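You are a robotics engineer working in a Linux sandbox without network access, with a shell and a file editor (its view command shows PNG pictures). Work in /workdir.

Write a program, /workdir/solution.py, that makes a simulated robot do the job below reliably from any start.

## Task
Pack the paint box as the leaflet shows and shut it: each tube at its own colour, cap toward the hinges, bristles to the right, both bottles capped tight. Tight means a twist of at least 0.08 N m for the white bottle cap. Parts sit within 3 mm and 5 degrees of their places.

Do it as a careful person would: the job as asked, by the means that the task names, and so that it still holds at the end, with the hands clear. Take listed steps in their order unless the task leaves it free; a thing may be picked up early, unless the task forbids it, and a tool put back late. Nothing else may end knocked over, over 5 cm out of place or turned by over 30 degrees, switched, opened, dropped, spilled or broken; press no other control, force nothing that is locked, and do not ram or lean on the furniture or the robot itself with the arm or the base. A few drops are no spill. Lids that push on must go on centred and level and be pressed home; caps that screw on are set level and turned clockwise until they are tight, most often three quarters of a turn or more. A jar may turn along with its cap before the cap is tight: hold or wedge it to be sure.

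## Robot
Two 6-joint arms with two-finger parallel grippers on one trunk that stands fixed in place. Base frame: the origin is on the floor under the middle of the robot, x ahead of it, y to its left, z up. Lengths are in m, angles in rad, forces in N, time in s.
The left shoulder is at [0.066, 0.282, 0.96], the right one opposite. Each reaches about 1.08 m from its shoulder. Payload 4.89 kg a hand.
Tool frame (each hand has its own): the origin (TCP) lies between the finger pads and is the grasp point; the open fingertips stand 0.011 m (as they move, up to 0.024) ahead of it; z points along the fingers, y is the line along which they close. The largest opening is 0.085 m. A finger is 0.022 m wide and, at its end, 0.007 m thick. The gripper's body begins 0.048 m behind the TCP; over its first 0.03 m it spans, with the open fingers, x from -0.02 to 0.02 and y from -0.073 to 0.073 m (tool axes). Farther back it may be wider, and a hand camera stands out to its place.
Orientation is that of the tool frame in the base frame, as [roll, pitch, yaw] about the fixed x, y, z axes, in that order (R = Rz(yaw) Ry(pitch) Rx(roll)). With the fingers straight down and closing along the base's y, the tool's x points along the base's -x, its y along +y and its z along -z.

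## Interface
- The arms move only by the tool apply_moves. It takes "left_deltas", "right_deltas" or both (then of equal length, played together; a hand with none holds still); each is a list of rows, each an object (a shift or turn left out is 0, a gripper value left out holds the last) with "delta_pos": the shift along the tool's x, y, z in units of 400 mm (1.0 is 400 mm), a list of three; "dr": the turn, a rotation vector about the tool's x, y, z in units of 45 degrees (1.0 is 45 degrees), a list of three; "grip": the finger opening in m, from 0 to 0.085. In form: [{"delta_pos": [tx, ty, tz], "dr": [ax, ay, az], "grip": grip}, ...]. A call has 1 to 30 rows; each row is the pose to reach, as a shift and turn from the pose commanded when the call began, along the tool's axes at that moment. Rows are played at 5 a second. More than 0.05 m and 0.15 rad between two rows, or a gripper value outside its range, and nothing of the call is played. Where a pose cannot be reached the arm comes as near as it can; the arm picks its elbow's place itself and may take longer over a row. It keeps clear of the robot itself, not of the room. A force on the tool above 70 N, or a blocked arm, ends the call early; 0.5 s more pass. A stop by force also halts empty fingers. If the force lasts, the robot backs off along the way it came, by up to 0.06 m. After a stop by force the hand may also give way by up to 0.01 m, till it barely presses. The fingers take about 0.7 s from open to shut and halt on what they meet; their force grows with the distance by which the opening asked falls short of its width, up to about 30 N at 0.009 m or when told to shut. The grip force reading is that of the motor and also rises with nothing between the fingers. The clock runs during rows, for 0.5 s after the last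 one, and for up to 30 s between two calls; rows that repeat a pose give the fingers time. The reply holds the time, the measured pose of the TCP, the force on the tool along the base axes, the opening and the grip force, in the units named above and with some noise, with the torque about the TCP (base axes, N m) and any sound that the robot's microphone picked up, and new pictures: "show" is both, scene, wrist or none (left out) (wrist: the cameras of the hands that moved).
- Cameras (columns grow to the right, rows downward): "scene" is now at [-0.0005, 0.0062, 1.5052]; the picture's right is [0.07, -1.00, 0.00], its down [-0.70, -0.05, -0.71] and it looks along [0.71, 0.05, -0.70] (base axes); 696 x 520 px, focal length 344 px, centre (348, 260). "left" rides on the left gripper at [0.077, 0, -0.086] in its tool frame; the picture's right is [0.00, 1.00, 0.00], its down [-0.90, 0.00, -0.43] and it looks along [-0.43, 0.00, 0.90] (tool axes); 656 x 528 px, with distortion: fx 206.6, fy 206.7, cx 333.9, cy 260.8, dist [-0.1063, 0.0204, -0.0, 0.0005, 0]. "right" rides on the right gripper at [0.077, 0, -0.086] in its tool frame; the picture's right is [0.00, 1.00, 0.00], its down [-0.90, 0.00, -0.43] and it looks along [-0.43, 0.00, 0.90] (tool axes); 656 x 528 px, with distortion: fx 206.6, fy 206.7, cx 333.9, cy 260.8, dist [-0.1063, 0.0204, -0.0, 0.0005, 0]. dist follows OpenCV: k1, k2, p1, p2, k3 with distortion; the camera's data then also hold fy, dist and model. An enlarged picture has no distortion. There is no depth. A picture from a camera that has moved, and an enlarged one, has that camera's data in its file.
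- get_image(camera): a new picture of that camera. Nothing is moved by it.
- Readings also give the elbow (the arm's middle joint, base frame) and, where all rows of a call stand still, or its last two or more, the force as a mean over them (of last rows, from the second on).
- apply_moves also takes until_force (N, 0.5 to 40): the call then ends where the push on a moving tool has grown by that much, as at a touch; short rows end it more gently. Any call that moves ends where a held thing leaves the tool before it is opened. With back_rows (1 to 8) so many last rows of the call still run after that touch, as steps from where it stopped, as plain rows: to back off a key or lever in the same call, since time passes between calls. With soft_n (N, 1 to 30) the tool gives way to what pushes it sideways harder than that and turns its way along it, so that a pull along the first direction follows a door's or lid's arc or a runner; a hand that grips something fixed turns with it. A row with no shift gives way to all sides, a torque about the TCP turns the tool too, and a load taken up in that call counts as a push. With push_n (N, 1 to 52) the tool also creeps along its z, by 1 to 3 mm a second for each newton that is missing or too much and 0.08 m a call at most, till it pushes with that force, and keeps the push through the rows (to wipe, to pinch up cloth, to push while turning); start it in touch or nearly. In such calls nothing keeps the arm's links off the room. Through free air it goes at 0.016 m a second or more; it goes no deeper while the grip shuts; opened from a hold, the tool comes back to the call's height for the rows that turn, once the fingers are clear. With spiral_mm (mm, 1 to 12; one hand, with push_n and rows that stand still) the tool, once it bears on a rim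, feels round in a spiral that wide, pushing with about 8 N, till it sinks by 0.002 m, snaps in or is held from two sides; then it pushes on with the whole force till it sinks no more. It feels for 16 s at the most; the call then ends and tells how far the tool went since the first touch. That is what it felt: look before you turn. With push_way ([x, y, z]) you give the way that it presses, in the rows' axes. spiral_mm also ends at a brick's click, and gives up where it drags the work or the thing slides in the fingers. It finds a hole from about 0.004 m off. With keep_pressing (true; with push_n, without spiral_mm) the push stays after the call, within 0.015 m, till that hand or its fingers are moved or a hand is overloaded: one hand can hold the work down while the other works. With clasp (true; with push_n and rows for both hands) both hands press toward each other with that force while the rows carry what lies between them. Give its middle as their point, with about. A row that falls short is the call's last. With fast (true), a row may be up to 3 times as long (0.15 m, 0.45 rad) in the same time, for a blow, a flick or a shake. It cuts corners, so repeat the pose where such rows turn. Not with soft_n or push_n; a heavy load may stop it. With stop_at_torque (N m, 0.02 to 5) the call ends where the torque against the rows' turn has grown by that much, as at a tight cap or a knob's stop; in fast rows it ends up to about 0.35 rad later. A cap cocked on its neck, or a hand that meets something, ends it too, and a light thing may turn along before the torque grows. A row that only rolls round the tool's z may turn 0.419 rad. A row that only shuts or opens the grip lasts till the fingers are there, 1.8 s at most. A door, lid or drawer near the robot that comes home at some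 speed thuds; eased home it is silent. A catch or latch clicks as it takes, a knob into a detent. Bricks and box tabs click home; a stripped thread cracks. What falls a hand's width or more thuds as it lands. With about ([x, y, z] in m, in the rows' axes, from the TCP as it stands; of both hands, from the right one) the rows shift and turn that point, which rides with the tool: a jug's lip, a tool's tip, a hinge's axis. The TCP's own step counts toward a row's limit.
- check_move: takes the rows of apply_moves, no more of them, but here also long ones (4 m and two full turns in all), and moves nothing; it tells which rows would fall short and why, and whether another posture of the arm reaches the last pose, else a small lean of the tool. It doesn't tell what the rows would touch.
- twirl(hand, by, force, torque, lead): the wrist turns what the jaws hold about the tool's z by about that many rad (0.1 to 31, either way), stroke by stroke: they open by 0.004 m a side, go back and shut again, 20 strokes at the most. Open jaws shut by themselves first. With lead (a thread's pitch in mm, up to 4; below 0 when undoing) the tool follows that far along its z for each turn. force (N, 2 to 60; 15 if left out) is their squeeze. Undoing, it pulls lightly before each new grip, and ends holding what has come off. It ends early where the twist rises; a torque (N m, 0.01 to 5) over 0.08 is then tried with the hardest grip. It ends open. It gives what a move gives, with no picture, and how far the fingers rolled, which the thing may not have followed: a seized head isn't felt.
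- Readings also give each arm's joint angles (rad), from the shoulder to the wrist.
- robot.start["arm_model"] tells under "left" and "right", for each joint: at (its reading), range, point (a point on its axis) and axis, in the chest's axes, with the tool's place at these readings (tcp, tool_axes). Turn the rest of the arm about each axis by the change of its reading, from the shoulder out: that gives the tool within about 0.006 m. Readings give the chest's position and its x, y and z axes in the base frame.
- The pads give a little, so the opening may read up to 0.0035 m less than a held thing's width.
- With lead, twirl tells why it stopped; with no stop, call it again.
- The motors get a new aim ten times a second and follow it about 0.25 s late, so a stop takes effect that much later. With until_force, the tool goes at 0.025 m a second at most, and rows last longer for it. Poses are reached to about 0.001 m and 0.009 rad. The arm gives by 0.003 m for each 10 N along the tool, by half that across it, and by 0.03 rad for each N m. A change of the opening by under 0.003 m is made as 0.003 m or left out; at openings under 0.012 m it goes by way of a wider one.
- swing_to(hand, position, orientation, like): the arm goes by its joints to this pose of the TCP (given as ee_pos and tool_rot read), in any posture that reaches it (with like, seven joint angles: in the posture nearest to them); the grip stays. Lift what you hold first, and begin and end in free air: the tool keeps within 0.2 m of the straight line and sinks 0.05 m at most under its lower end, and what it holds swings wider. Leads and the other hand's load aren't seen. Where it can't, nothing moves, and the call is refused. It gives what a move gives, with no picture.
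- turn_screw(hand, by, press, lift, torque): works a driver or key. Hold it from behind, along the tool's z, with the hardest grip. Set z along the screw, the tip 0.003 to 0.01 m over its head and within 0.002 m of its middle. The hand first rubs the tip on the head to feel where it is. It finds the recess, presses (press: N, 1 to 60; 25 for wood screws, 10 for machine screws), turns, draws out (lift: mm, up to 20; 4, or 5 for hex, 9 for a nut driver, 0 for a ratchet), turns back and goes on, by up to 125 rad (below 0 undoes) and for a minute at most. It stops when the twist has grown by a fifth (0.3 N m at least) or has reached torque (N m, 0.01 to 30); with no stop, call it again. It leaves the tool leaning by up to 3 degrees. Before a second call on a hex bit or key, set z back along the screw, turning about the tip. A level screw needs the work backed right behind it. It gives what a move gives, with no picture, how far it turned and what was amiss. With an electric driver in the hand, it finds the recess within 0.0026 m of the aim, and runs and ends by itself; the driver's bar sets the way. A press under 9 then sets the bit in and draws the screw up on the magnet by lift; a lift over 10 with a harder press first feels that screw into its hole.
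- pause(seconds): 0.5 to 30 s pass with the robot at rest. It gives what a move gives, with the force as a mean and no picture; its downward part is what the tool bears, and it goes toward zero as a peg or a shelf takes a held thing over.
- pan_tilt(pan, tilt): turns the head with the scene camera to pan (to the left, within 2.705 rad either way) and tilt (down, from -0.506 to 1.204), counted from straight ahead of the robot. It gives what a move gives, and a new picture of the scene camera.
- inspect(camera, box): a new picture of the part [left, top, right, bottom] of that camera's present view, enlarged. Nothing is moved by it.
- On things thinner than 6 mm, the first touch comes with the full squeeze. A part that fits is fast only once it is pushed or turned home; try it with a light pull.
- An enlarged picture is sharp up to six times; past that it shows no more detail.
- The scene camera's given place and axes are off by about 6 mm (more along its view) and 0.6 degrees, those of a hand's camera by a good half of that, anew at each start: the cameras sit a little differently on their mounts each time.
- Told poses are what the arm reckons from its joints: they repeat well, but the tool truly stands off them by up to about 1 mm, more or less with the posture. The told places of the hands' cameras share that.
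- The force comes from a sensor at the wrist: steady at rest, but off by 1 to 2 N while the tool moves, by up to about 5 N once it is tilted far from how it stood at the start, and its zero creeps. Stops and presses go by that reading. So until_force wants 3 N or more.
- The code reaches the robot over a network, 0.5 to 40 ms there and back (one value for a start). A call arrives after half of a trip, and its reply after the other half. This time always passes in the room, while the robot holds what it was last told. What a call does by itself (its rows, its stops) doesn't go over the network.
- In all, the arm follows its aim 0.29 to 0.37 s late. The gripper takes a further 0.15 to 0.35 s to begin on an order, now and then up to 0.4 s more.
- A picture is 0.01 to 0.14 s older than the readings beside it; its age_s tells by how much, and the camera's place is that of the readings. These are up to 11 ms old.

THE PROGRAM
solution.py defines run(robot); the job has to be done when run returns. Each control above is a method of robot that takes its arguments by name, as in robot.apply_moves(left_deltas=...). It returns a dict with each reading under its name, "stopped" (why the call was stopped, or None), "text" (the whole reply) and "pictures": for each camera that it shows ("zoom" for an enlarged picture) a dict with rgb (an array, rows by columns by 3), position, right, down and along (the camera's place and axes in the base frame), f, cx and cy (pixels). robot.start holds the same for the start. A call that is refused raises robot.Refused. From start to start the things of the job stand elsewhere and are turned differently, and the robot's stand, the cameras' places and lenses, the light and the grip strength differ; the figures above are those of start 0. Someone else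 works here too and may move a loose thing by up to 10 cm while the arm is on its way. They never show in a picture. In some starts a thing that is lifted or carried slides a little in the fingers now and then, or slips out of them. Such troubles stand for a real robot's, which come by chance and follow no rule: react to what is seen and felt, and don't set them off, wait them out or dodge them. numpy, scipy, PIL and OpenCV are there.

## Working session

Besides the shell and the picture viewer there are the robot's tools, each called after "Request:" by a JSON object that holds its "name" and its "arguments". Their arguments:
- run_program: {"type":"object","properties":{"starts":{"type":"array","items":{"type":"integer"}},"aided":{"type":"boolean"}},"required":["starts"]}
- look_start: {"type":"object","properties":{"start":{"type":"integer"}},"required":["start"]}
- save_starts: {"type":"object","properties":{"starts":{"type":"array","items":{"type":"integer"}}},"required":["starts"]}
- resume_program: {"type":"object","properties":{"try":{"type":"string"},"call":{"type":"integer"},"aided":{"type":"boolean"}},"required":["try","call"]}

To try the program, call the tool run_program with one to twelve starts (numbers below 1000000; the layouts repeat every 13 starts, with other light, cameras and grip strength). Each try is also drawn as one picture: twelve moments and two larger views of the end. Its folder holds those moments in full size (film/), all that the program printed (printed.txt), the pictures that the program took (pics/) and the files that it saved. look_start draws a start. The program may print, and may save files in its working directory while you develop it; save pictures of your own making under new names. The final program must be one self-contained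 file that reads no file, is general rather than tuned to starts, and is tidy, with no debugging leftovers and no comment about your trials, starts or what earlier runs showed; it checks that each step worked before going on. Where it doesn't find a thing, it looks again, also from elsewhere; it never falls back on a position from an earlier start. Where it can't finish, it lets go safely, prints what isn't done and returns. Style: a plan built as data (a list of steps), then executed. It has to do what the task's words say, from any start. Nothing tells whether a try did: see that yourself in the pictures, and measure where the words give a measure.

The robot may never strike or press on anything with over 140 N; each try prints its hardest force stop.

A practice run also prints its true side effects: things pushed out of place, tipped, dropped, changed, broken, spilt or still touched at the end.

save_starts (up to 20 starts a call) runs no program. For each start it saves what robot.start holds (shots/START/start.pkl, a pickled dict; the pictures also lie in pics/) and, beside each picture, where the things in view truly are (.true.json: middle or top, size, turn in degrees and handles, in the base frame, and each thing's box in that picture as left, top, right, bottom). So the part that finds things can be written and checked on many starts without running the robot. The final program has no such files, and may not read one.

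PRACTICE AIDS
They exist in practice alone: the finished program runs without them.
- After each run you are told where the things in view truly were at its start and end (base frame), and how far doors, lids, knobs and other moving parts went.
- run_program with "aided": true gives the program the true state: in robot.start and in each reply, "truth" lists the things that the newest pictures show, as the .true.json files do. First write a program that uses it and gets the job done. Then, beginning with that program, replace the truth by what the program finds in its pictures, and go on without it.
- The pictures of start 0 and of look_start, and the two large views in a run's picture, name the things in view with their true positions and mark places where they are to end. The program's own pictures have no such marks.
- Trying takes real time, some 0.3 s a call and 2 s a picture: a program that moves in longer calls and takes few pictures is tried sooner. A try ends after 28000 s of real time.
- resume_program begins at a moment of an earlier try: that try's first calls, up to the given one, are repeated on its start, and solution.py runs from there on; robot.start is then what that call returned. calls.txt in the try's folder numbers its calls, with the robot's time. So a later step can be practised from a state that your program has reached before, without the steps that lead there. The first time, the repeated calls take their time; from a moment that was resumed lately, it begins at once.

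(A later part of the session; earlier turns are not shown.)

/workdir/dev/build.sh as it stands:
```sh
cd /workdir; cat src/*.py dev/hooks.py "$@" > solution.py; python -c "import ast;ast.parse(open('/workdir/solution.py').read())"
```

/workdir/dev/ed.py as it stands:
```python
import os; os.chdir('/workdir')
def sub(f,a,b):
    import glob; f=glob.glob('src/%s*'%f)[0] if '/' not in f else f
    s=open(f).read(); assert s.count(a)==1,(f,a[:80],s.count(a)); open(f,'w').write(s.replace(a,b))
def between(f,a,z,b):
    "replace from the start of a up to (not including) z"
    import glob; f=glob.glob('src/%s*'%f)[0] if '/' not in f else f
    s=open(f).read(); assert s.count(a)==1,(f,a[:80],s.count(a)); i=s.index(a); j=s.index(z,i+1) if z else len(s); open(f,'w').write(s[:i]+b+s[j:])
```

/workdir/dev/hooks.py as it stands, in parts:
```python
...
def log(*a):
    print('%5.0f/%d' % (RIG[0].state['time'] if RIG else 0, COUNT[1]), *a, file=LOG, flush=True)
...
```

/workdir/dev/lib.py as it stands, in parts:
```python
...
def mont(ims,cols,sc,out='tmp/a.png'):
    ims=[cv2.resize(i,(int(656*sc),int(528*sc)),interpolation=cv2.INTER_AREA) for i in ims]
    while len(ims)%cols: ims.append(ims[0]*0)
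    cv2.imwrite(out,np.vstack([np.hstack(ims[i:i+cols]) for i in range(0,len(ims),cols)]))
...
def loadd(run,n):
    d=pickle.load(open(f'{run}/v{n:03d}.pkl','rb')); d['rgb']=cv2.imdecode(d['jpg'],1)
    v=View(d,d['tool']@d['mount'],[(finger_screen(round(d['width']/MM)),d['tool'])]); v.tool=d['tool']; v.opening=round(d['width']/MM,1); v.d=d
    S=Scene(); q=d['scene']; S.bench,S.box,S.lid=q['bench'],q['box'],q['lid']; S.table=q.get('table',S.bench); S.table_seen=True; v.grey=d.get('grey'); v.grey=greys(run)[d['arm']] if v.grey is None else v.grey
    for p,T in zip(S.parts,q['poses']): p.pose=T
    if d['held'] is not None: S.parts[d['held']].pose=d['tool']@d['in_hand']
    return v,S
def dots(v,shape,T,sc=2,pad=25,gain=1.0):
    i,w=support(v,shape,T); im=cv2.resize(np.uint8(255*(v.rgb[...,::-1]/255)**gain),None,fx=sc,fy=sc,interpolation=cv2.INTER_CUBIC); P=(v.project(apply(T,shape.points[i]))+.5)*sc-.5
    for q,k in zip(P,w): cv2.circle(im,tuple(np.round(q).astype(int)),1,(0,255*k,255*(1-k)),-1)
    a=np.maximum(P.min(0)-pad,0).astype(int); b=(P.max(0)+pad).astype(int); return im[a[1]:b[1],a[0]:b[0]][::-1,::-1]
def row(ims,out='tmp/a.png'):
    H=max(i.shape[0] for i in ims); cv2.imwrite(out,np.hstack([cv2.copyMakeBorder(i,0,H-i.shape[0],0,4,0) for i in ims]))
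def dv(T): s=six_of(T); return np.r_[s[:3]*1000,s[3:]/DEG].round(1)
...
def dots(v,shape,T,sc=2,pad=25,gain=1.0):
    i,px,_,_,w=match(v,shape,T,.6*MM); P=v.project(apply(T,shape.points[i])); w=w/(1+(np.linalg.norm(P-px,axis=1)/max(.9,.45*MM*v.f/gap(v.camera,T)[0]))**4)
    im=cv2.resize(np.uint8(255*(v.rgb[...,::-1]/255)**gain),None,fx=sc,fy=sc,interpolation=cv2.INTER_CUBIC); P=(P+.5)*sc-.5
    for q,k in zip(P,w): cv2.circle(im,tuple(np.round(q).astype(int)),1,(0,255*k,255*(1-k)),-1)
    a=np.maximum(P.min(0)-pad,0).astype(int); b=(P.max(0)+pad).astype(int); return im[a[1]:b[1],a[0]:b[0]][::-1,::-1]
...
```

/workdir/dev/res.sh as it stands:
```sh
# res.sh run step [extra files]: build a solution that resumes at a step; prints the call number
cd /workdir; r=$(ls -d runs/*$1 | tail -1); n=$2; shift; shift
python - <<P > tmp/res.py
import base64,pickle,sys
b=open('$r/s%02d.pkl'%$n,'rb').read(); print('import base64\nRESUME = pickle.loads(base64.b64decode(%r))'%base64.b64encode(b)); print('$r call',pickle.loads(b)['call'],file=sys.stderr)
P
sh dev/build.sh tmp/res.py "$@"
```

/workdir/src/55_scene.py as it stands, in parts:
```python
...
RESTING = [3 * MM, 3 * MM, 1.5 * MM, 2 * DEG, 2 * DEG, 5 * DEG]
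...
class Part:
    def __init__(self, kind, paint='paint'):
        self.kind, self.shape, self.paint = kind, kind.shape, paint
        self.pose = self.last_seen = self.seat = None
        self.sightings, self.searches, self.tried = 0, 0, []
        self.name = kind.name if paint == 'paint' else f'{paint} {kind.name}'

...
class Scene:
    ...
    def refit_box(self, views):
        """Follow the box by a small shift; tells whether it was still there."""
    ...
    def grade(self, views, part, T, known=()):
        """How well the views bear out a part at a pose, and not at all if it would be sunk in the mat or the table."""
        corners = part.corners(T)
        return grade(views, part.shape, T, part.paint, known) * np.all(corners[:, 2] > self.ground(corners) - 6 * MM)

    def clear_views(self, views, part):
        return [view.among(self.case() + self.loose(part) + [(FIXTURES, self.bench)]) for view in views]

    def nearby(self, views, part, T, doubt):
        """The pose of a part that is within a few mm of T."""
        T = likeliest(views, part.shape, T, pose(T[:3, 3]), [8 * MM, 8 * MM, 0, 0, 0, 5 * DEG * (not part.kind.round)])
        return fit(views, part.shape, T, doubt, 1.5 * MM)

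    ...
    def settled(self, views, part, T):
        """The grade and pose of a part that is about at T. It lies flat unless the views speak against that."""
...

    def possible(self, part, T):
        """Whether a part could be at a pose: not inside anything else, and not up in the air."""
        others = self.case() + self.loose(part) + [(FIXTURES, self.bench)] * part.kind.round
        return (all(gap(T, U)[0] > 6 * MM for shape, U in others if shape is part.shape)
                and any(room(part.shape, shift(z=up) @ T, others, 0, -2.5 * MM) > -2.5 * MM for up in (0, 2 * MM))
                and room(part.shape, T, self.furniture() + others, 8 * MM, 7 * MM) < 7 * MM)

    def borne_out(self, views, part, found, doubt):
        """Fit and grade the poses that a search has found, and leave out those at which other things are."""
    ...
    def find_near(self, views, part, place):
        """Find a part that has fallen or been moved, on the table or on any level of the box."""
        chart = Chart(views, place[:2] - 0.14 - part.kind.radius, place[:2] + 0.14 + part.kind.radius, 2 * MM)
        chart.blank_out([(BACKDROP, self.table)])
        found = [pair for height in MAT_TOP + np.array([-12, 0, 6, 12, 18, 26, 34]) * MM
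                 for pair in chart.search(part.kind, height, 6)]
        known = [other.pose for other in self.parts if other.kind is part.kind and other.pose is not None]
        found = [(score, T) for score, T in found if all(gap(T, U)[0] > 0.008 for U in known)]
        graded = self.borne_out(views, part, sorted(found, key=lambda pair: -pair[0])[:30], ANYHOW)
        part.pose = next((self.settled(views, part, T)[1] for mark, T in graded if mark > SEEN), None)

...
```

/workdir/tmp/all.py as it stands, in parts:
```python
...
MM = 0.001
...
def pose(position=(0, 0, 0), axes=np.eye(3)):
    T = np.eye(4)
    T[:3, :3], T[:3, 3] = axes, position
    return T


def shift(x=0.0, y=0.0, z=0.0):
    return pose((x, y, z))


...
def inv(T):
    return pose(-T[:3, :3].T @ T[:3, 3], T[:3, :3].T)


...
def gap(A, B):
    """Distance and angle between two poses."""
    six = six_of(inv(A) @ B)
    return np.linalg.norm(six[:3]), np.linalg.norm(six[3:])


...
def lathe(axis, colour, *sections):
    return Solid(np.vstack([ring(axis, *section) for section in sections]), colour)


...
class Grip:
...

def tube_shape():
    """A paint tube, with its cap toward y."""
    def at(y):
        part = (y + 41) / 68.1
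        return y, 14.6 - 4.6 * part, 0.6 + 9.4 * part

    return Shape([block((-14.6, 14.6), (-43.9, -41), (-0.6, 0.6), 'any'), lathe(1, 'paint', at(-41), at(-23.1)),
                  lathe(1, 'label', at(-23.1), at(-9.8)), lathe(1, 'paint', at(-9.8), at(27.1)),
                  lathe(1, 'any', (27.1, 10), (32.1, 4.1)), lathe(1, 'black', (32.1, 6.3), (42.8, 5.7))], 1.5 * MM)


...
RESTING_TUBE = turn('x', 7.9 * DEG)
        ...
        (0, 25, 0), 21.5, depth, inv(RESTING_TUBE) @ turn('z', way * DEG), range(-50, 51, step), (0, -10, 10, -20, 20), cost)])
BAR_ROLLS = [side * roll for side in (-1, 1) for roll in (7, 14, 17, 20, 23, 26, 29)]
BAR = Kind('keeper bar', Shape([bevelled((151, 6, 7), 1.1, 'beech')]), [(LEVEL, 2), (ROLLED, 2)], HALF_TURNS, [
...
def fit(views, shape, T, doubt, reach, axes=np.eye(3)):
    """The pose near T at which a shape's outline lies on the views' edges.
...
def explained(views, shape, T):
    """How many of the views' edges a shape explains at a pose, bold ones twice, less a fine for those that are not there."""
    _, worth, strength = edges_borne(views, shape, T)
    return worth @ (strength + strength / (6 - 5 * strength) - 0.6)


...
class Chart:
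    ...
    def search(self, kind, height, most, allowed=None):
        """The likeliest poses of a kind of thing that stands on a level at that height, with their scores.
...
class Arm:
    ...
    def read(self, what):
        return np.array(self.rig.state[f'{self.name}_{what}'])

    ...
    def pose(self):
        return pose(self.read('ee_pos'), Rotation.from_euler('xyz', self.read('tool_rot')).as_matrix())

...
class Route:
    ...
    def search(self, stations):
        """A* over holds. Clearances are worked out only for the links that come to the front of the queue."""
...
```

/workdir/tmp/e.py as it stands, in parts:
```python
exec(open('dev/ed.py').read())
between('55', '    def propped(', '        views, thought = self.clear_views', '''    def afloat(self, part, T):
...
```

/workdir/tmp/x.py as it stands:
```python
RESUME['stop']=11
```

Request:
{"name": "resume_program", "arguments": {"try": "039_start53", "call": 261, "aided": true}}

```text
start 53: the program ran to its end; ended at 389 s after 9 calls; force stops 0; side effects: none; picture: runs/043_start53/film.png
truly, at the start (base frame, m): walnut paint box middle [0.822, 0.012, 0.771], turned -91.0 degrees; small white paint tube middle [0.891, 0.347, 0.758], turned -86.0 degrees; small yellow paint tube middle [0.75, 0.29, 0.758], turned -86.0 degrees; small ochre paint tube middle [0.888, 0.225, 0.758], turned -91.0 degrees; small orange paint tube middle [0.753, 0.412, 0.758], turned -96.0 degrees; small crimson paint tube middle [0.89, 0.286, 0.758], turned -96.0 degrees; small violet paint tube middle [0.748, 0.229, 0.758], turned -96.0 degrees; small blue paint tube middle [0.751, 0.351, 0.758], turned -91.0 degrees; small umber paint tube middle [0.909, 0.46, 0.746], turned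 105.0 degrees; tube keeper bar middle [0.663, 0.101, 0.759], turned -93.0 degrees; box divider middle [0.893, -0.385, 0.767], turned -91.0 degrees; box dipper middle [0.936, -0.472, 0.755], turned 53.0 degrees; square medium bottle middle [0.902, -0.219, 0.777], turned -121.0 degrees; square medium bottle middle [0.91, -0.324, 0.777], turned -166.0 degrees; short black brush middle [0.685, -0.29, 0.768], turned -91.0 degrees; short black brush middle [0.725, -0.291, 0.768], turned -91.0 degrees
truly, at the end (base frame, m): walnut paint box middle [0.822, 0.012, 0.771], turned -91.0 degrees; small white paint tube middle [0.872, 0.136, 0.764], turned -92.0 degrees; small yellow paint tube middle [0.871, 0.101, 0.764], turned -91.0 degrees; small ochre paint tube middle [0.87, 0.064, 0.764], turned -92.0 degrees; small orange paint tube middle [0.868, 0.029, 0.764], turned -91.0 degrees; small crimson paint tube middle [0.868, -0.007, 0.764], turned -91.0 degrees; small violet paint tube middle [0.867, -0.044, 0.764], turned -91.0 degrees; small blue paint tube middle [0.866, -0.079, 0.764], turned -92.0 degrees; small umber paint tube middle [0.865, -0.115, 0.764], turned -93.0 degrees; tube keeper bar middle [0.663, 0.101, 0.759], turned -93.0 degrees; box divider middle [0.893, -0.385, 0.767], turned -91.0 degrees; box dipper middle [0.936, -0.472, 0.755], turned 53.0 degrees; square medium bottle middle [0.902, -0.219, 0.777], turned -121.0 degrees; square medium bottle middle [0.91, -0.324, 0.777], turned -166.0 degrees; short black brush middle [0.685, -0.29, 0.768], turned -91.0 degrees; short black brush middle [0.725, -0.291, 0.768], turned -91.0 degrees
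```

```bash
cd /workdir && cat runs/043_start53/log.txt | cut -c1-150; echo "RESUME['step']=21; RESUME['stop']=22" > tmp/x.py; sh dev/res.sh 039_start69 20 tmp/x.py
```

```text
    0/261 == step 10 check the tubes
  374/263   jaws 85.0 -> 85.3 0.1 [ 0.4  1.1 -0.9]
  382/269   box v3 True [-1.   0.8  0.3  0.   0.   0. ]
  382/269 seated white tube True [58] [ 0.9 -2.2 -0.1 -0.9 -1.  -0.7] err [-2.2  2.3 -0.1]
  382/269   shows white tube True [58]
  382/269 seated yellow tube True [67] [ 0.4  0.7  0.2  0.1 -1.7 -0.1] err [0.7 1.6 0.6]
  382/269   shows yellow tube True [67]
  382/269 seated ochre tube True [80] [ 1.1  1.3 -0.  -0.1 -2.3 -0.3] err [1.4 1.6 0.4]
  382/269   shows ochre tube True [80]
  382/269 seated orange tube True [79] [-0.6  0.2  0.  -0.  -0.5  0.3] err [1.5 2.  0.3]
  382/269   shows orange tube True [79]
  382/269 seated crimson tube True [77] [ 0.1  0.8 -0.5 -0.1 -0.8 -0. ] err [ 1.3  1.2 -0.1]
  382/269   shows crimson tube True [77]
  382/269 seated violet tube True [73] [ 0.4  0.6  0.1 -0.7 -0.6  0.2] err [1.1 1.6 0.4]
  382/269   shows violet tube True [73]
  382/269 seated blue tube True [66] [-0.   0.1  0.5 -0.2  1.6 -0.3] err [0.7 0.8 0.8]
  382/269   shows blue tube True [66]
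  382/269 seated umber tube True [68] [ 0.   0.1  0.1  0.2  1.1 -1.2] err [0.9 0.5 0.4]
  382/269   shows umber tube True [68]
  382/269 seated white tube True [68] [ 0.9 -2.2 -0.1 -0.9 -1.  -0.7] err [-2.2  2.3 -0.1]
  382/269 seated yellow tube True [68] [ 0.4  0.7  0.2  0.1 -1.7 -0.1] err [0.7 1.6 0.6]
  382/269 seated ochre tube True [68] [ 1.1  1.3 -0.  -0.1 -2.3 -0.3] err [1.4 1.6 0.4]
  382/269 seated orange tube True [68] [-0.6  0.2  0.  -0.  -0.5  0.3] err [1.5 2.  0.3]
  382/269 seated crimson tube True [68] [ 0.1  0.8 -0.5 -0.1 -0.8 -0. ] err [ 1.3  1.2 -0.1]
  382/269 seated violet tube True [68] [ 0.4  0.6  0.1 -0.7 -0.6  0.2] err [1.1 1.6 0.4]
  382/269 seated blue tube True [68] [-0.   0.1  0.5 -0.2  1.6 -0.3] err [0.7 0.8 0.8]
  382/269 seated umber tube True [68] [ 0.   0.1  0.1  0.2  1.1 -1.2] err [0.9 0.5 0.4]runs/039_start69 call 545
```

```bash
cd /workdir && cat > dev/t87.py <<'EOF'
exec(open('/workdir/dev/lib.py').read())
run='/workdir/runs/043_start53'
vs=[loadd(run,n) for n in (1,2,3)]; S=vs[0][1]; views=[v for v,_ in vs]
S.refit_box(views); p=S.parts[0]
cv=S.clear_views(views,p)
seat=S.box@shift(-.1269,.0463,.0123)@RESTING_TUBE
A=S.nearby(cv,p,seat,RESTING); B=fit(cv,p.shape,p.pose,RESTING,1.5*MM)
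for T in (p.pose,A,B): print(dv(inv(seat)@T),S.grade(cv,p,T),explained(cv,p.shape,T))
print(dv(inv(seat)@S.settled(views,p,A)[1]))
row([dots(v,p.shape,T,2) for v in cv for T in (A,B)])
EOF
python dev/t87.py
```

```text
[ 0.6  0.6  0.8 -0.1 -0.1 -0.7] 0.4359430622694041 76.61710679140786
[ 0.9 -2.2 -0.1 -1.  -1.  -0.7] 0.578190159225796 292.027755071754
[ 1.1  0.8  0.4 -0.2 -2.6 -0.7] 0.6876810747523004 433.0173295173215
[ 0.9 -2.1 -0.2 -0.  -0.1 -0.9]
```

Request:
{"name": "resume_program", "arguments": {"try": "039_start69", "call": 545, "aided": true}}

```text
start 69: the program ran to its end; ended at 858 s after 7 calls; force stops 0; side effects: none; picture: runs/044_start69/film.png
truly, at the start (base frame, m): walnut paint box middle [0.829, 0.116, 0.771], turned -92.0 degrees; small white paint tube middle [0.9, 0.451, 0.758], turned -87.0 degrees; small yellow paint tube middle [0.758, 0.395, 0.758], turned -87.0 degrees; small ochre paint tube middle [0.896, 0.329, 0.758], turned -92.0 degrees; small orange paint tube middle [0.762, 0.517, 0.758], turned -97.0 degrees; small crimson paint tube middle [0.898, 0.39, 0.758], turned -97.0 degrees; small violet paint tube middle [0.756, 0.334, 0.758], turned -97.0 degrees; small blue paint tube middle [0.76, 0.456, 0.758], turned -92.0 degrees; small umber paint tube middle [0.902, 0.512, 0.758], turned -92.0 degrees; tube keeper bar middle [0.67, 0.103, 0.759], turned 81.0 degrees; box divider middle [0.896, -0.281, 0.767], turned -92.0 degrees; box dipper middle [0.61, -0.232, 0.755], turned 35.0 degrees; square medium bottle middle [0.927, -0.102, 0.777], turned -92.0 degrees; square medium bottle middle [0.924, -0.18, 0.777], turned 17.0 degrees; short black brush middle [0.689, -0.184, 0.768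], turned -92.0 degrees; short black brush middle [0.729, -0.186, 0.768], turned -92.0 degrees
truly, at the end (base frame, m): walnut paint box middle [0.829, 0.116, 0.771], turned -92.0 degrees; small white paint tube middle [0.879, 0.24, 0.764], turned -92.0 degrees; small yellow paint tube middle [0.877, 0.204, 0.764], turned -93.0 degrees; small ochre paint tube middle [0.877, 0.169, 0.764], turned -92.0 degrees; small orange paint tube middle [0.876, 0.133, 0.764], turned -92.0 degrees; small crimson paint tube middle [0.875, 0.097, 0.764], turned -92.0 degrees; small violet paint tube middle [0.874, 0.061, 0.764], turned -92.0 degrees; small blue paint tube middle [0.872, 0.025, 0.764], turned -91.0 degrees; small umber paint tube middle [0.872, -0.01, 0.764], turned -91.0 degrees; tube keeper bar middle [0.841, 0.117, 0.781], turned 88.0 degrees; box divider middle [0.774, 0.108, 0.773], turned -92.0 degrees; box dipper middle [0.773, 0.078, 0.773], turned 95.0 degrees; square medium bottle middle [0.771, -0.011, 0.783], turned 0.0 degrees; square medium bottle middle [0.772, 0.035, 0.783], turned 89.0 degrees; short black brush middle [0.777, 0.192, 0.782], turned -92.0 degrees; short black brush middle [0.751, 0.192, 0.782], turned -92.0 degrees
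```

View /workdir/tmp/a.png

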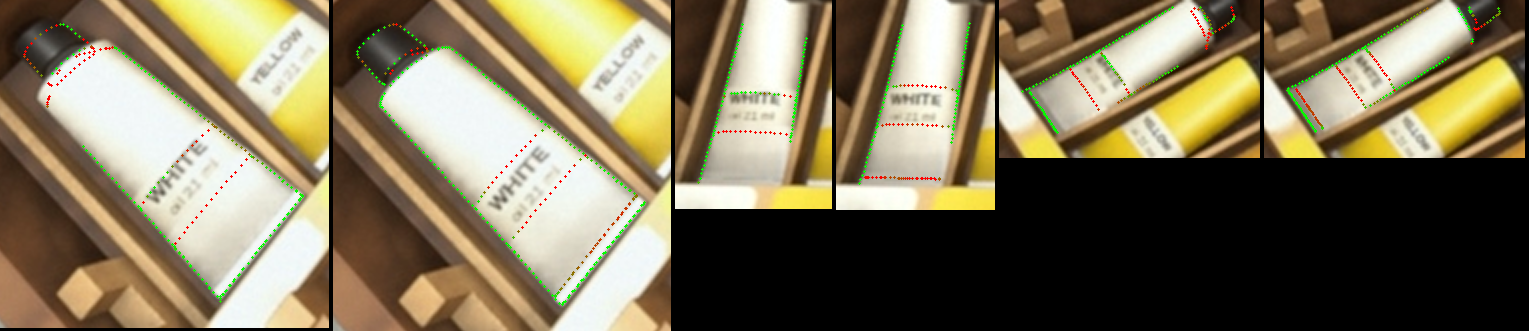

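```bash
cd /workdir && cat runs/044_start69/log.txt | cut -c1-150 | head -20; sed -n 1,60p src/35_search.py
```

```text
    0/545 == step 21 check what lies under the lid
  851/551   box v3 True [-0.2 -0.   0.1 -0.  -0.  -0.1]
  851/551 seated keeper bar True [61] [-0.9 -0.9  0.4  0.1 -0.2 -0. ] err [-0.  -0.4  0.1]
  851/551   shows keeper bar True [61]
  851/551 seated divider True [57] [-0.6  0.1 -0.8  0.2  1.  -0.1] err [ 0.4  0.1 -1.5]
  851/551   shows divider True [57]
  851/551 seated dipper True [44] [-0.  -0.3  0.3  0.3 -1.2 -0.5] err [-0.1 -0.3 -0.4]
  851/551   shows dipper True [44]
  851/551 seated brush True [52] [-1.   0.6 -0.8  0.1 -0.1  1.1] err [26.9  0.1 -1.2]
  851/551   shows brush True [52]
  851/551 seated brush True [49] [ 0.1 -0.4  0.5  0.  -0.4  0. ] err [-0.1 -0.   0.1]
  851/551   shows brush True [49]
  851/551 seated brush True [54] [-0.2 -0.6 -0.6 -0.  -0.5  0.6] err [-0.3  1.2 -1. ]
  851/551   shows brush True [54]
  851/551 seated keeper bar True [54] [-0.9 -0.9  0.4  0.1 -0.2 -0. ] err [-0.  -0.4  0.1]
  851/551 seated divider True [54] [-0.6  0.1 -0.8  0.2  1.  -0.1] err [ 0.4  0.1 -1.5]
  851/551 seated dipper True [54] [-0.  -0.3  0.3  0.3 -1.2 -0.5] err [-0.1 -0.3 -0.4]
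  851/551 seated brush True [54] [-1.   0.6 -0.8  0.1 -0.1  1.1] err [26.9  0.1 -1.2]
  851/551 seated brush True [54] [ 0.1 -0.4  0.5  0.  -0.4  0. ] err [-0.1 -0.   0.1]
  851/551 seated brush True [54] [-0.2 -0.6 -0.6 -0.  -0.5  0.6] err [-0.3  1.2 -1. ]


# ---------------------------------------------------------------------------------- finding things

PAINTS = {'white': (0.42, 0.03, 0.02), 'yellow': (0.05, 0.17, 1.14), 'ochre': (0, 0.28, 0.5),
          'orange': (-0.24, 0.76, 0.48), 'crimson': (-0.34, 0.78, -0.1), 'violet': (-0.36, 0.34, -0.55),
          'blue': (-0.5, -0.42, -0.48), 'umber': (-0.55, 0.25, 0.16)}
TINTS = {**PAINTS, 'mat': (-0.1, 0, 0), 'label': (0.1, 0.06, 0.07), 'black': (-1.0, 0.04, 0.01),
         'amber': (-0.75, 0.49, 0.53), 'beech': (-0.15, 0.23, 0.28), 'walnut': (-0.65, 0.27, 0.17),
         'bristle': (0.05, 0.14, 0.2), 'steel': (-0.2, 0.06, 0.08)}
EITHER = {'paint': list(PAINTS), 'mirror': ['steel', 'beech']}
SHADOWS = np.float32([(0, 0, 0), (-0.45, 0.03, 0.03), (-0.85, 0.08, 0.08)])


def likeness(seen, colour):
    """From 0 to 1, how well tints (counted from grey) agree with a named colour."""
    if colour in EITHER:
        return np.max([likeness(seen, name) for name in EITHER[colour]], axis=0)
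    due = np.float32(TINTS[colour])
    slack = np.r_[0.55 if colour in ('steel', 'label', 'beech') else 0.4, 0.07 + 0.3 * np.abs(due[1:])].astype(np.float32)
    return 1 / (1 + 0.5 * np.sum(((seen - due) / slack) ** 2, axis=-1) ** 2 / 2)


def grade(views, shape, T, paint='paint', known=()):
    """From 0 to 1, how well the views bear out a shape at a pose: by its edges, and by its colours."""
    agreement = {}
    for view in views:
        seen, names = surface_tints(view, shape, T)
        shadows = SHADOWS if gap(view.camera, T)[0] < 0.24 else SHADOWS[:1]
        for name in set(names) - {'any'}:
            alike = likeness(seen[names == name] - shadows[:, None], paint if name == 'paint' else name)
            agreement.setdefault(name, []).extend(alike.max(0))
    if not agreement:
        return 0.0
    colour = np.average([np.mean(a) for a in agreement.values()], weights=[len(a) ** 0.5 for a in agreement.values()])
    return support(views, shape, T, known) * min(1.0, colour / 0.7)


@functools.lru_cache(maxsize=None)
def stencil(kind, lie):
    """What a thing shows from above: edge points with their directions, and face points with their colours."""
    T = kind.lies[lie][0]
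    blank = {'rgb': np.zeros((500, 500, 3), np.uint8), 'f': 240 * 3 / kind.radius, 'cx': 250, 'cy': 250}
    view = View(blank, pose((0, 0, 3)) @ turn('x', np.pi))
    index, _, normals, _ = outline(view, kind.shape, T)
    edges, angles = apply(T, kind.shape.points[index]), np.arctan2(-normals[:, 1], normals[:, 0])
    rays = view.rays(np.mgrid[0:500:4, 0:500:4].reshape(2, -1).T)
    reach, which, _ = kind.shape.cast(apply(inv(T), view.camera[:3, 3]), rays @ T[:3, :3])
    names = np.array([solid.colour for solid in kind.shape.solids] + ['any'])[which]
    faces = []
    for name in sorted(set(names) - {'any'}):
        points = view.camera[:3, 3] + rays[names == name] * reach[names == name, None]
        faces += [(points[i], name) for i in np.linspace(0, len(points) - 1, 16).astype(int)[2:-2]]
    groups = [np.flatnonzero((np.cos(2 * angles) > 0) == way) for way in (True, False)]
    share = (110 if kind is BOX else 44) / sum(len(group) ** 0.5 for group in groups)
    chosen = np.concatenate([group[scattered(edges[group], share * len(group) ** 0.5)] for group in groups])
    return edges[chosen], angles[chosen], faces


def scattered(points, count):
```

```bash
cd /workdir && grep -h "seated white\|seated ochre" runs/039*/log.txt runs/03[5-8]*/log.txt | cut -c1-120 | sort -k3,3 -s | head -60
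```

```text
  137/91 seated ochre tube True [86] [ 0.9  1.1  0.6  0.2 -0.1 -0.3] err [0.4 1.  0.8]
  144/91 seated ochre tube True [88] [0.5 0.6 0.4 0.3 0.1 0.1] err [ 1.  -0.6 -0.6]
  170/109 seated ochre tube True [88] [ 0.   0.5  0.5  0.2 -0.   0.1] err [ 0.2 -1.1 -1.2]
  144/94 seated ochre tube True [85] [-0.2  0.5  0.6  0.1  0.  -0.1] err [ 0.4 -0.1 -0. ]
  144/93 seated ochre tube True [87] [-0.2 -0.3  0.5  0.2 -0.   0. ] err [ 1.3 -0.5 -0.4]
  147/98 seated ochre tube True [85] [ 0.4  0.9  0.4  0.1  0.1 -0.1] err [ 0.1 -0.7 -0.1]
  199/134 seated ochre tube True [87] [-0.  -0.7  0.7  0.1 -0.1 -1.3] err [ 0.9  0.7 -0.1]
  142/91 seated ochre tube True [87] [-0.8 -0.3  0.6  0.1 -0.  -0.2] err [ 0.3 -0.2  0. ]
  145/95 seated ochre tube True [86] [-0.   0.2  0.5  0.3  0.   0. ] err [ 0.1 -0.  -0.6]
  143/90 seated ochre tube True [85] [0.5 1.  0.5 0.3 0.1 0.2] err [1.3 1.1 0.5]
  150/98 seated ochre tube True [87] [ 0.2  0.1  0.6  0.3 -0.1 -0.4] err [ 0.2 -0.2 -1.2]
  123/90 seated ochre tube True [88] [ 1.1  0.3  0.5  0.2 -0.1 -0.6] err [ 0.6 -0.6 -0.7]
  121/89 seated ochre tube True [88] [-0.4  1.1  0.3  0.4  0.1 -0.3] err [ 1.   0.8 -0.5]
  131/92 seated ochre tube True [82] [-0.5  0.1  0.4  0.2 -0.  -0.1] err [ 1.3  1.1 -0.4]
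  153/98 seated ochre tube True [87] [-1.   0.   0.6  0.2  0.1  0.5] err [ 0.7  0.2 -0.8]
  408/237 seated ochre tube True [88] [-0.7  0.   0.7  0.2  0.   0.2] err [ 0.6 -1.1 -0.6]
  143/91 seated ochre tube True [77] [ 0.1 -0.   0.6  0.1 -0.   0.4] err [1.1 1.6 0. ]
  328/192 seated ochre tube True [88] [-0.9  0.4  0.4  0.3 -0.  -0.4] err [ 0.7  0.4 -0.3]
  144/93 seated ochre tube True [86] [-0.3 -0.4  0.7  0.3 -0.1 -0.1] err [ 1.  -0.3 -0.3]
  145/93 seated ochre tube True [87] [-0.8  0.9  0.2  0.2 -0.   0. ] err [ 0.1  0.7 -0.5]
  139/92 seated ochre tube True [88] [ 0.3 -0.5  0.6  0.1 -0.   0.2] err [-0.1  0.1 -0.6]
  594/269 seated ochre tube True [88] [-0.3  0.9  0.2  0.2  0.1 -0.2] err [ 0.4  0.4 -0.6]
  360/206 seated ochre tube True [88] [-0.2  0.2  0.4  0.2  0.  -0. ] err [ 0.7  0.3 -0.4]
  135/90 seated ochre tube True [87] [-0.2 -0.5  0.8  0.2 -0.4 -0.6] err [0.6 1.1 0.7]
  171/108 seated ochre tube True [86] [-0.4 -0.6  0.6  0.2  0.1  0.6] err [-0.2  0.1 -1.5]
  411/235 seated ochre tube True [86] [-0.   0.3  0.3  0.5  0.   0.3] err [ 3.6 -2.  -2.4]
  141/94 seated ochre tube True [88] [ 0.4 -0.6  0.7  0.1 -0.1  0.3] err [0.7 1.5 0.6]
  149/98 seated ochre tube True [87] [ 0.7 -0.2  0.6  0.3 -0.1 -0.6] err [ 0.1 -0.5 -0.2]
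  384/211 seated ochre tube True [88] [-0.1  0.8  0.4  0.2  0.   0.7] err [ 0.6  0.5 -0.5]
  144/93 seated ochre tube True [87] [-0.8  0.6  0.5  0.3  0.1  0.8] err [-0.1  0.4 -1.5]
  339/199 seated ochre tube True [87] [-0.1  0.7  0.3  0.1  0.  -0.1] err [-0.3 -1.   0.2]
  368/217 seated ochre tube True [83] [-0.5 -0.   0.5  0.3 -0.  -0.4] err [ 0.9  0.5 -0.2]
  141/90 seated ochre tube True [88] [-0.4  0.7  0.4  0.2 -0.   0.1] err [ 0.5 -0.3 -0.4]
  141/91 seated ochre tube True [87] [-0.   0.2  0.5  0.3 -0.1 -0.3] err [ 0.2 -0.3 -1.3]
   75/36 seated white tube True [79] [ 0.6  0.6  0.8 -0.1 -0.1 -0.7] err [0.3 1.3 0.8]
   77/36 seated white tube True [81] [ 0.4  0.8  0.7 -0.   0.   0.1] err [ 0.  -0.3 -0.2]
   85/43 seated white tube False [77] [ 3.1 -0.7  0.1  0.  -0.3 -2. ] err [-0.3 -0.2  0.1]
  104/55 seated white tube True [78] [ 0.7  1.3 -1.   0.  -0.3 -1.9] err [-0.4 -1.  -0.4]
   81/40 seated white tube True [81] [ 0.5  0.1  0.5 -0.1  0.   0.4] err [-0.1  0.3 -0. ]
   77/36 seated white tube True [79] [0.9 0.3 0.5 0.1 0.1 0.1] err [ 1.  -0.5 -0.2]
   82/42 seated white tube True [80] [1.3 1.  0.3 0.2 0.1 0.3] err [-0.1 -0.6  0.1]
   81/43 seated white tube False [72] [ 3.1  0.6  0.2 -0.  -0.2 -1.1] err [0.5 0.2 1.2]
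  101/55 seated white tube False [81] [ 3.3  0.6 -0.8  0.  -0.2 -1.4] err [0.9 0.1 0.9]
  118/67 seated white tube False [81] [ 3.2  0.7 -1.3 -0.  -0.2 -1.1] err [-0.1 -0.   0.3]
  136/79 seated white tube True [78] [ 0.9  0.8 -0.5 -0.  -0.1 -1.1] err [-0.1 -0.2  0.4]
   76/36 seated white tube True [80] [ 0.7 -0.7  0.5  0.1  0.1  0.1] err [ 0.6  0.  -0.2]
   79/39 seated white tube True [79] [ 1.1 -0.3  0.5 -0.1  0.1 -0. ] err [ 0.2 -0.  -0.3]
   78/36 seated white tube True [79] [ 0.1  0.3  0.7 -0.   0.1  0.8] err [0.6 0.3 0.8]
   83/42 seated white tube True [80] [ 0.   0.5  0.6  0.3 -0.  -0.1] err [ 0.4 -1.1 -1. ]
   52/36 seated white tube True [80] [ 1.3  0.2  0.6  0.1  0.  -0.3] err [ 0.4  0.2 -0.4]
   50/36 seated white tube True [80] [ 1.5 -0.2  0.7  0.2 -0.1 -0.9] err [ 1.3 -0.2 -0.3]
   59/39 seated white tube True [81] [1.4 0.2 0.6 0.2 0.1 0.3] err [ 0.7  1.1 -0.2]
   85/42 seated white tube True [82] [0.8 0.5 0.5 0.2 0.1 0.8] err [ 0.9  0.4 -0.6]
  348/184 seated white tube True [81] [ 0.7  0.   0.6  0.   0.  -0.4] err [-0.2 -0.4 -0.5]
   85/42 seated white tube True [81] [ 0.4 -0.3  0.7  0.3  0.3  1.5] err [ 1.2  1.2 -0. ]
  268/139 seated white tube True [80] [ 0.9  0.4  0.6  0.2  0.1 -0.1] err [ 0.6 -0.1  0.2]
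   81/39 seated white tube True [79] [0.7 0.3 0.6 0.1 0.  0. ] err [ 0.9  0.5 -0.3]
   81/39 seated white tube True [82] [ 0.3 -0.2  0.6  0.1  0.1  0.3] err [-0.5  0.4 -0.1]
   76/36 seated white tube True [82] [1.2 0.9 0.2 0.1 0.1 0.1] err [ 0.2  0.5 -0.5]
  532/216 seated white tube True [80] [ 1.4  0.1  0.5  0.1 -0.2 -1.6] err [ 0.5 -0.5 -0.2]
```

```bash
cd /workdir && cat > tmp/e1.py <<'EOF'
exec(open('dev/ed.py').read())
sub('25','''def tube_shape():
    """A paint tube, with its cap toward y."""''','''def tube_shape(label='label'):
    """A paint tube, with its cap toward y."""''')
sub('25',"lathe(1, 'label', at(-23.1), at(-9.8))","lathe(1, label, at(-23.1), at(-9.8))")
sub('25','''BAR_ROLLS =''','''# On white paint, the label has no edges to be seen.
WHITE_TUBE = tube_shape(label='paint')
BAR_ROLLS =''')
sub('55','''self.kind, self.shape, self.paint = kind, kind.shape, paint''','''self.kind, self.shape, self.paint = kind, WHITE_TUBE if paint == 'white' else kind.shape, paint''')
sub('55','''        return (all(gap(T, U)[0] > 6 * MM for shape, U in others if shape is part.shape)
                and any(''','''        return (not self.taken(part, T)
                and any(''')
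sub('55','''    def possible(self, part, T):''','''    def taken(self, part, T):
        """Whether another part of the same kind is known to be at a pose."""
        return any(other.kind is part.kind and other is not part and other.pose is not None
                   and gap(T, other.pose)[0] < 7 * MM for other in self.parts)

    def possible(self, part, T):''')
between('55','''        known = [other.pose for other in self.parts if other.kind''','''        graded = self.borne_out(views, part, sorted''','''        found = [(score, T) for score, T in found if not self.taken(part, T)]
''')
EOF
python tmp/e1.py; python dev/t87.py; grep -l "seated white tube False" runs/039*/log.txt; grep -n "" runs/039_start75/log.txt | sed -n 1,3p | cut -c1-100
```

```text
[ 0.6  0.6  0.8 -0.1 -0.1 -0.7] 0.4851775094917745 106.32912029846732
[ 0.9 -2.2 -0.1 -0.9 -0.9 -0.7] 0.6359195862311989 301.97077937879135
[ 1.1  0.8  0.4 -0.2 -2.6 -0.7] 0.7648333853022864 467.89547591340323
[ 0.8  0.9 -0.5  0.  -0.1 -0.6]
runs/039_start66/log.txt
runs/039_start75/log.txt
1:    0/0 == step 0 find the box and the parts
2:   17/12   table True [54, 34, 80, 54] [840.2 -50.5 -90.1] [789.5 -65.3 -94.7]
3:   17/12   box v6 True [ 1.7  4.4 -0.4 -0.   0.  -0.2]
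```

```bash
cd /workdir && cat dev/t86.py dev/cmp86.py; grep -n "white" -A14 runs/039_start66/log.txt | sed -n 1,100p | cut -c1-160
```

```text
# re-run `settled` on saved sight pairs: t86.py pattern runs-glob
exec(open('dev/lib.py').read())
import re
from multiprocessing import Pool
pat=sys.argv[1]; jobs=[]
for run in sorted(sum((glob.glob('runs/'+g) for g in sys.argv[2:]),[])):
    if not os.path.exists(run+'/log.txt'): continue
    for l in open(run+'/log.txt'):
        m=re.search(r'settled v(\d+) (.*?) \[',l)
        if m and re.search(pat,m.group(2)): jobs.append((run,int(m.group(1)),m.group(2)))
def one(job):
    run,n,name=job
    try: v,S=loadd(run,n); u,S0=loadd(run,n-1)
    except Exception as e: return None
    cands=[p for p in S.parts if p.name==name and p.pose is not None]
    if not cands or S.box is None: return None
    p=min(cands,key=lambda p: np.linalg.norm((p.pose-v.tool)[:3,3]))
    views=[u,v] if u.d['arm']==v.d['arm'] and gap(u.tool,v.tool)[0]<.11 else [v]
    c=[np.array(a['centre']) for a in v.d['truth'] if a['name'].split()[-1]==name.split()[-1]]
    if not c or v.d['held'] is not None or p.pose[2,3]>.85: return None
    t0=time.time(); mark,T=S.settled(views,p,p.pose); e=min(((T[:3,3]-q)*1000 for q in c),key=np.linalg.norm)
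    return run[5:],n,name,round(mark*100),e.round(1),show(T)[3:5].round(),round(time.time()-t0,1)
if __name__=='__main__':
    with Pool(2) as P: R=[r for r in P.map(one,jobs,4) if r]
    pickle.dump(R,open(os.environ.get('OUT','tmp/t86.pkl'),'wb'))
    ok=[r for r in R if r[3]>36]; print(len(R),len(ok),'err pct',np.percentile([np.linalg.norm(r[4]) for r in ok],[50,90,97,100]).round(1),'time',np.mean([r[6] for r in R]).round(2))
    for r in R:
        if r[3]>36 and np.linalg.norm(r[4])>2.6 or 20<r[3]<=36: print(*r)
import pickle,numpy as np,sys
for k in sys.argv[1:]:
    a,b=(pickle.load(open(f'/workdir/tmp/{w}_{k}.pkl','rb')) for w in ('old','new'))
    for x,y in zip(a,b):
        if np.linalg.norm(x[4]-y[4])>.5 or np.abs((x[5]-y[5]+180)%360-180).max()>2 or abs(x[3]-y[3])>4: print(*x[:6],'->',*y[3:6])
7:   17/12 == step 2 lay the white tube in its slot
8:   17/12 route white tube 1s l(0.92,0.35) y4 l-1/-5 o12 c0.0 | l(0.90,0.14) y-2 l-0/-5 o3 c0.9
9:   54/17   settled v8 white tube [82, 82, 74] [-0.  -0.3  1.7  0.3  1.1 -0.2]
10-   54/17     err [ 0.5 -0.4 -0.3]
11-   57/19   feel 0.2 [-0.6  0.3  0.2] [ 0.2 -0.1  0.4]
12-   59/20   jaws 20.8 -> 21.5 1.6 [ 0.  -0.1  0.3]
13-   61/22   jaws 33.5 -> 33.3 0.2 [ 0.1 -0.1  0.4]
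14-   63/23   jaws 20.5 -> 21.5 1.8 [0.2 0.  0.5]
15:   65/25 route white tube 0s l(0.89,0.14) y-1 l-0/-5 o3 c0.9
16-   68/27   box v9 True [ 0.6  0.2 -1.2  0.  -0.  -0. ]
17-   68/28   load v10 [71, 71] [ 0.3 -0.   0.4 -0.  -0.  -0.1] err [ 0.6 -0.3 -1. ]
18-   70/30   box v11 True [ 0.2 -0.3 -0.6  0.  -0.  -0. ]
19-   70/31   load v12 [78, 78] [-0.2 -0.1  0.3  0.  -0.   0. ] err [ 0.5  0.1 -1. ]
20-   78/36   feel 0.0 [-0.2 -0.4  0. ] [0.3 0.2 0.1]
21-   79/37   jaws 24.3 -> 24.4 0.3 [ 0.1 -0.2  0.4]
22-   80/39   box v13 True [ 0.5  0.4 -0.5  0.   0.   0. ]
23-   85/43   box v15 True [-0.8 -0.1  1.6 -0.   0.   0. ]
24:   85/43   settled v15 white tube [80, 80, 77] [ 0.5 -0.2 -0.5  0.1 -0.1 -0.1]
25-   85/43     err [-0.3 -0.2  0.1]
26:   85/43 seated white tube False [77] [ 3.1 -0.7  0.1  0.  -0.3 -2. ] err [-0.3 -0.2  0.1]
27:   85/43 route white tube 3s 
28-   85/43   drag ('left', array([870. , 130.9, 802. , 180. ,   0. ,  88.5]), array([1.1, 4.5, 0. ]))
29-   93/47   box v17 True [ 0.3 -0.4  0.1  0.  -0.  -0. ]
30:   93/47   settled v17 white tube [81, 81, 80] [-0.1  0.1 -0.4  0.   0.   0. ]
31-   93/47     err [-0.5 -0.4 -0.3]
32-   98/49    > apply_moves stopped in row 13 (left hand): touch
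33-   98/49   feel 7.7 [-0.2 -0.   7.7] [0.1 0.7 0.9]
34-  100/50   press [ 0.3  0.  -7.2] [-1.4 -1.7  2.8] [ 0.  -0.1 -0. ]
35-  104/55   box v19 True [-0.2  0.   0.3 -0.  -0.  -0. ]
36:  104/55   settled v19 white tube [81, 81, 78] [ 2.2  1.  -0.5  0.   0.   0. ]
37-  104/55     err [-0.4 -1.  -0.4]
38:  104/55 seated white tube True [78] [ 0.7  1.3 -1.   0.  -0.3 -1.9] err [-0.4 -1.  -0.4]
39-  104/55 == step 3 lay the yellow tube in its slot
40-  104/55 route yellow tube 0s l(0.77,0.29) y4 l-2/-10 o12 c0.1 | l(0.89,0.10) y-2 l-0/-10 o6 c0.7
41-  111/59   settled v21 yellow tube [92, 92, 88] [-0.1 -0.3  1.1  0.3  2.2 -0.1]
42-  111/59     err [ 0.1 -0.9 -0.4]
43-  115/62   feel 0.0 [0.5 0.1 0. ] [0.1 0.  0.4]
44-  117/63   jaws 20.8 -> 21.1 0.3 [0.  0.3 0.4]
45-  119/65   jaws 33.5 -> 33.3 0.2 [ 0.1 -0.1  0.3]
46-  120/66   jaws 20.5 -> 21.1 2.3 [-0.2  0.5  0.5]
47-  123/68 route yellow tube 0s l(0.89,0.10) y-2 l-0/-10 o6 c0.9
48-  126/70   box v22 True [-0.1  0.5 -1.4  0.   0.   0. ]
49-  126/71   load v23 [85, 85] [0.2 0.1 0.4 0.  0.  0.1] err [ 0.2  0.1 -1.1]
50-  128/73   box v24 True [ 0.3 -0.  -0.3  0.  -0.  -0.1]
51-  128/74   load v25 [74, 81] [-0.1 -0.   0.2 -0.  -0.   0.1] err [ 0.3 -0.2 -1.1]
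52-  135/79   feel -0.2 [-0.1  0.  -0.2] [0.1 0.5 1.3]
```

```bash
cd /workdir && sed -n 7,70p runs/039_start75/log.txt | cut -c1-160
```

```text
   17/12 == step 2 lay the white tube in its slot
   17/12 route white tube 1s l(0.91,0.27) y0 l0/-5 o12 c0.0 | l(0.88,0.05) y-5 l-0/-5 o3 c0.9
   54/17   settled v8 white tube [79, 79, 79] [-0.1 -0.2 -0.  -0.  -0.  -0.2]
   54/17     err [-0.3  0.3  0.6]
   57/19   feel 0.6 [0.3 0.5 0.6] [ 0.  -0.2  0.4]
   58/20   jaws 20.8 -> 21.6 1.4 [ 0.5 -0.1  0.6]
   61/22   jaws 33.5 -> 33.3 0.0 [ 0.1 -0.2  0.4]
   62/23   jaws 20.5 -> 21.6 3.0 [0.1 0.2 0.1]
   64/25 route white tube 0s l(0.88,0.05) y-5 l-0/-5 o3 c1.0
   68/27   box v9 True [ 0.1  0.   0.6  0.  -0.   0. ]
   68/28   load v10 [74, 74] [-0.1  0.   0.2  0.1 -0.  -0.4] err [ 0.5 -0.1  0.3]
   70/30   box v11 True [ 0.6 -0.1 -0.5  0.  -0.  -0. ]
   70/31   load v12 [76, 76] [-0.2 -0.1  0.4  0.  -0.  -0. ] err [ 0.8 -0.3  0.1]
   76/36   feel 0.5 [ 0.8 -0.3  0.5] [ 0.  -0.1 -0.8]
   78/37   jaws 24.4 -> 24.0 0.1 [ 0.3 -0.3 -0.5]
   79/39   box v13 True [ 0.2  0.1 -0.8 -0.  -0.  -0. ]
   81/43   box v15 True [-0.6 -0.3  1.7 -0.   0.  -0. ]
   81/43   settled v15 white tube [76, 76, 72] [ 0.5 -0.3 -0.3 -0.1  0.   0.2]
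   81/43     err [0.5 0.2 1.2]
   81/43 seated white tube False [72] [ 3.1  0.6  0.2 -0.  -0.2 -1.1] err [0.5 0.2 1.2]
   81/43 route white tube 3s 
   81/43   drag ('left', array([851.7,  50.3, 803.2, 180. ,   0. ,  85.2]), array([-0.4,  4.7,  0. ]))
   89/47   box v17 True [-0.8  0.2  0.5  0.   0.   0.1]
   89/47   settled v17 white tube [82, 82, 74] [-0.   0.  -0.4  0.  -0.  -0.2]
   89/47     err [0.7 1.1 1.3]
   94/49    > apply_moves stopped in row 12 (left hand): touch
   94/49   feel 7.7 [-0.  -0.5  7.7] [0. 0. 1.]
   97/50   press [-0.3 -0.6 -7.8] [-1.  -2.1  3. ] [0.1 0.  0. ]
  101/55   box v19 True [-0.1  0.3  0.1  0.  -0.   0.1]
  101/55   settled v19 white tube [82, 82, 81] [ 4.8  0.9 -0.7  0.  -0.  -0. ]
  101/55     err [0.9 0.1 0.9]
  101/55 seated white tube False [81] [ 3.3  0.6 -0.8  0.  -0.2 -1.4] err [0.9 0.1 0.9]
  101/55 route white tube 4s 
  101/55   drag ('left', array([852.3,  51.1, 802.8, 180. ,   0. ,  85.4]), array([-0.7,  4.8,  0. ]))
  108/59   box v21 True [-0.1 -0.2  0.1 -0.  -0.   0. ]
  108/59   settled v21 white tube [80, 80, 79] [ 0.1  0.1 -0.5 -0.  -0.  -0. ]
  108/59     err [0.9 0.  0.6]
  112/61    > apply_moves stopped in row 12 (left hand): touch
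  112/61   feel 8.2 [0.1 0.2 8.2] [-0.3  0.2  0.7]
  114/62   press [ 0.  -0.4 -7.4] [-0.7 -2.8  3.7] [-0.   0.1  0. ]
  118/67   box v23 True [ 0.2 -0.1 -0.3  0.  -0.  -0.1]
  118/67   settled v23 white tube [81, 81, 81] [ 4.5  1.1 -0.2 -0.   0.   0.2]
  118/67     err [-0.1 -0.   0.3]
  118/67 seated white tube False [81] [ 3.2  0.7 -1.3 -0.  -0.2 -1.1] err [-0.1 -0.   0.3]
  118/67 route white tube 4s 
  118/67   drag ('left', array([852.4,  51. , 802.2, 180. ,   0. , 130.3]), array([-0.9,  4.8,  0. ]))
  126/71   box v25 True [ 0.6 -0.5 -1.7 -0.  -0.  -0.3]
  126/71   settled v25 white tube [78, 78, 78] [-0.6  0.2  0.9 -0.  -1.5  0.3]
  126/71     err [ 0.1 -0.3 -0.5]
  130/73    > apply_moves stopped in row 10 (left hand): touch
  130/73   feel 10.2 [ 0.1 -0.  10.2] [ 0.1 -0.1  0.7]
  132/74   press [-0.1 -0.7 -4.9] [-0.8 -2.3  4.4] [-0.1  0.  -0. ]
  136/79   box v27 True [-0.3 -0.   1.   0.   0.   0.1]
  136/79   settled v27 white tube [60, 79, 78] [ 3.   1.3 -0.4  0.   1.5 -0.2]
  136/79     err [-0.1 -0.2  0.4]
  136/79 seated white tube True [78] [ 0.9  0.8 -0.5 -0.  -0.1 -1.1] err [-0.1 -0.2  0.4]
  136/79 == step 3 lay the yellow tube in its slot
  136/79 route yellow tube 0s l(0.76,0.22) y-0 l-0/-10 o12 c0.1 | l(0.87,0.02) y-5 l-1/-10 o6 c0.9
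  140/83   settled v29 yellow tube [92, 92, 91] [ 0.2 -0.2 -0.6 -0.   0.   0.3]
  140/83     err [ 0.5 -0.2 -0. ]
  147/88   feel 0.3 [-0.3 -0.1  0.3] [ 0.  -0.2  0.2]
  148/89   jaws 20.8 -> 21.6 0.8 [-0.1 -0.4  0.4]
  151/91   jaws 33.5 -> 33.3 0.1 [ 0.1 -0.2 -0.1]
  152/92   jaws 20.5 -> 21.3 2.1 [ 0.1 -0.1 -0.1]
```

```bash
cd /workdir && python - <<'EOF'
import re,glob,numpy as np,collections
D=collections.defaultdict(list)
for f in sorted(glob.glob('runs/03[2-9]*/log.txt')):
    seen=set()
    for l in open(f):
        m=re.search(r'seated (\w+) tube (\w+) \[\d+\] \[(.*?)\]',l)
        if m and m.group(1) not in seen:
            seen.add(m.group(1)); D[m.group(1)].append((f[5:16],np.array(m.group(3).split(),float)))
np.set_printoptions(precision=1,suppress=True,linewidth=200)
for k,v in D.items():
    a=np.array([x for _,x in v]); print(k,len(a),np.median(a,0),a.std(0),[(r,x[[0,1,2,5]].tolist()) for r,x in v if np.hypot(*x[:2])>1.9])
EOF
cat > dev/t88.py <<'EOF'
exec(open('/workdir/dev/lib.py').read())
ims=[]
for run,ns in (('039_start75',(11,12,13)),('039_start66',(11,12,13))):
    for n in ns:
        v,S=loadd('runs/'+run,n); ims.append(v.rgb[::-1,::-1,::-1])
mont(ims,3,0.75)
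EOF
python dev/t88.py
```

```text
white 37 [0.9 0.3 0.5 0.1 0.  0. ] [0.8 1.1 0.2 0.1 0.1 0.7] [('033_start40', [0.9, 4.1, -0.1, 0.3]), ('033_start43', [0.5, 3.7, 0.1, -0.2]), ('034_start43', [1.1, 3.3, 0.2, 0.3]), ('037_start61', [2.6, -1.1, 0.2, -0.4]), ('038_start59', [2.1, 0.1, 0.5, -1.4]), ('039_start66', [3.1, -0.7, 0.1, -2.0]), ('039_start75', [3.1, 0.6, 0.2, -1.1])]
yellow 35 [0.  0.4 0.6 0.3 0.  0. ] [0.4 0.7 0.2 0.1 0.2 0.4] [('034_start43', [0.3, -3.2, 1.1, -0.1])]
ochre 35 [-0.2  0.2  0.5  0.2  0.   0. ] [0.5 0.7 0.2 0.1 0.1 0.4] [('034_start43', [-0.4, 3.2, 0.1, 0.4])]
orange 35 [ 0.   0.3  0.6  0.1 -0.1  0.2] [0.7 0.6 0.2 0.1 0.1 0.4] [('034_start43', [2.4, -2.3, 1.1, -0.4])]
crimson 35 [0.  0.3 0.5 0.  0.  0. ] [0.5 0.3 0.1 0.2 0.1 0.5] []
violet 34 [0.1 0.2 0.6 0.  0.1 0.1] [0.3 0.5 0.2 0.1 0.1 0.3] []
blue 34 [ 0.   0.3  0.6 -0.1  0.   0.1] [0.3 0.5 0.2 0.1 0.1 0.4] []
umber 31 [-0.8  0.4 -0.4  0.  -0.1  0. ] [44.3  0.5  0.4  0.1  0.2  0.4] [('039_start69', [-1.4, 1.4, 0.1, 0.5]), ('039_start79', [-251.5, 1.0, -1.0, -0.3])]
```

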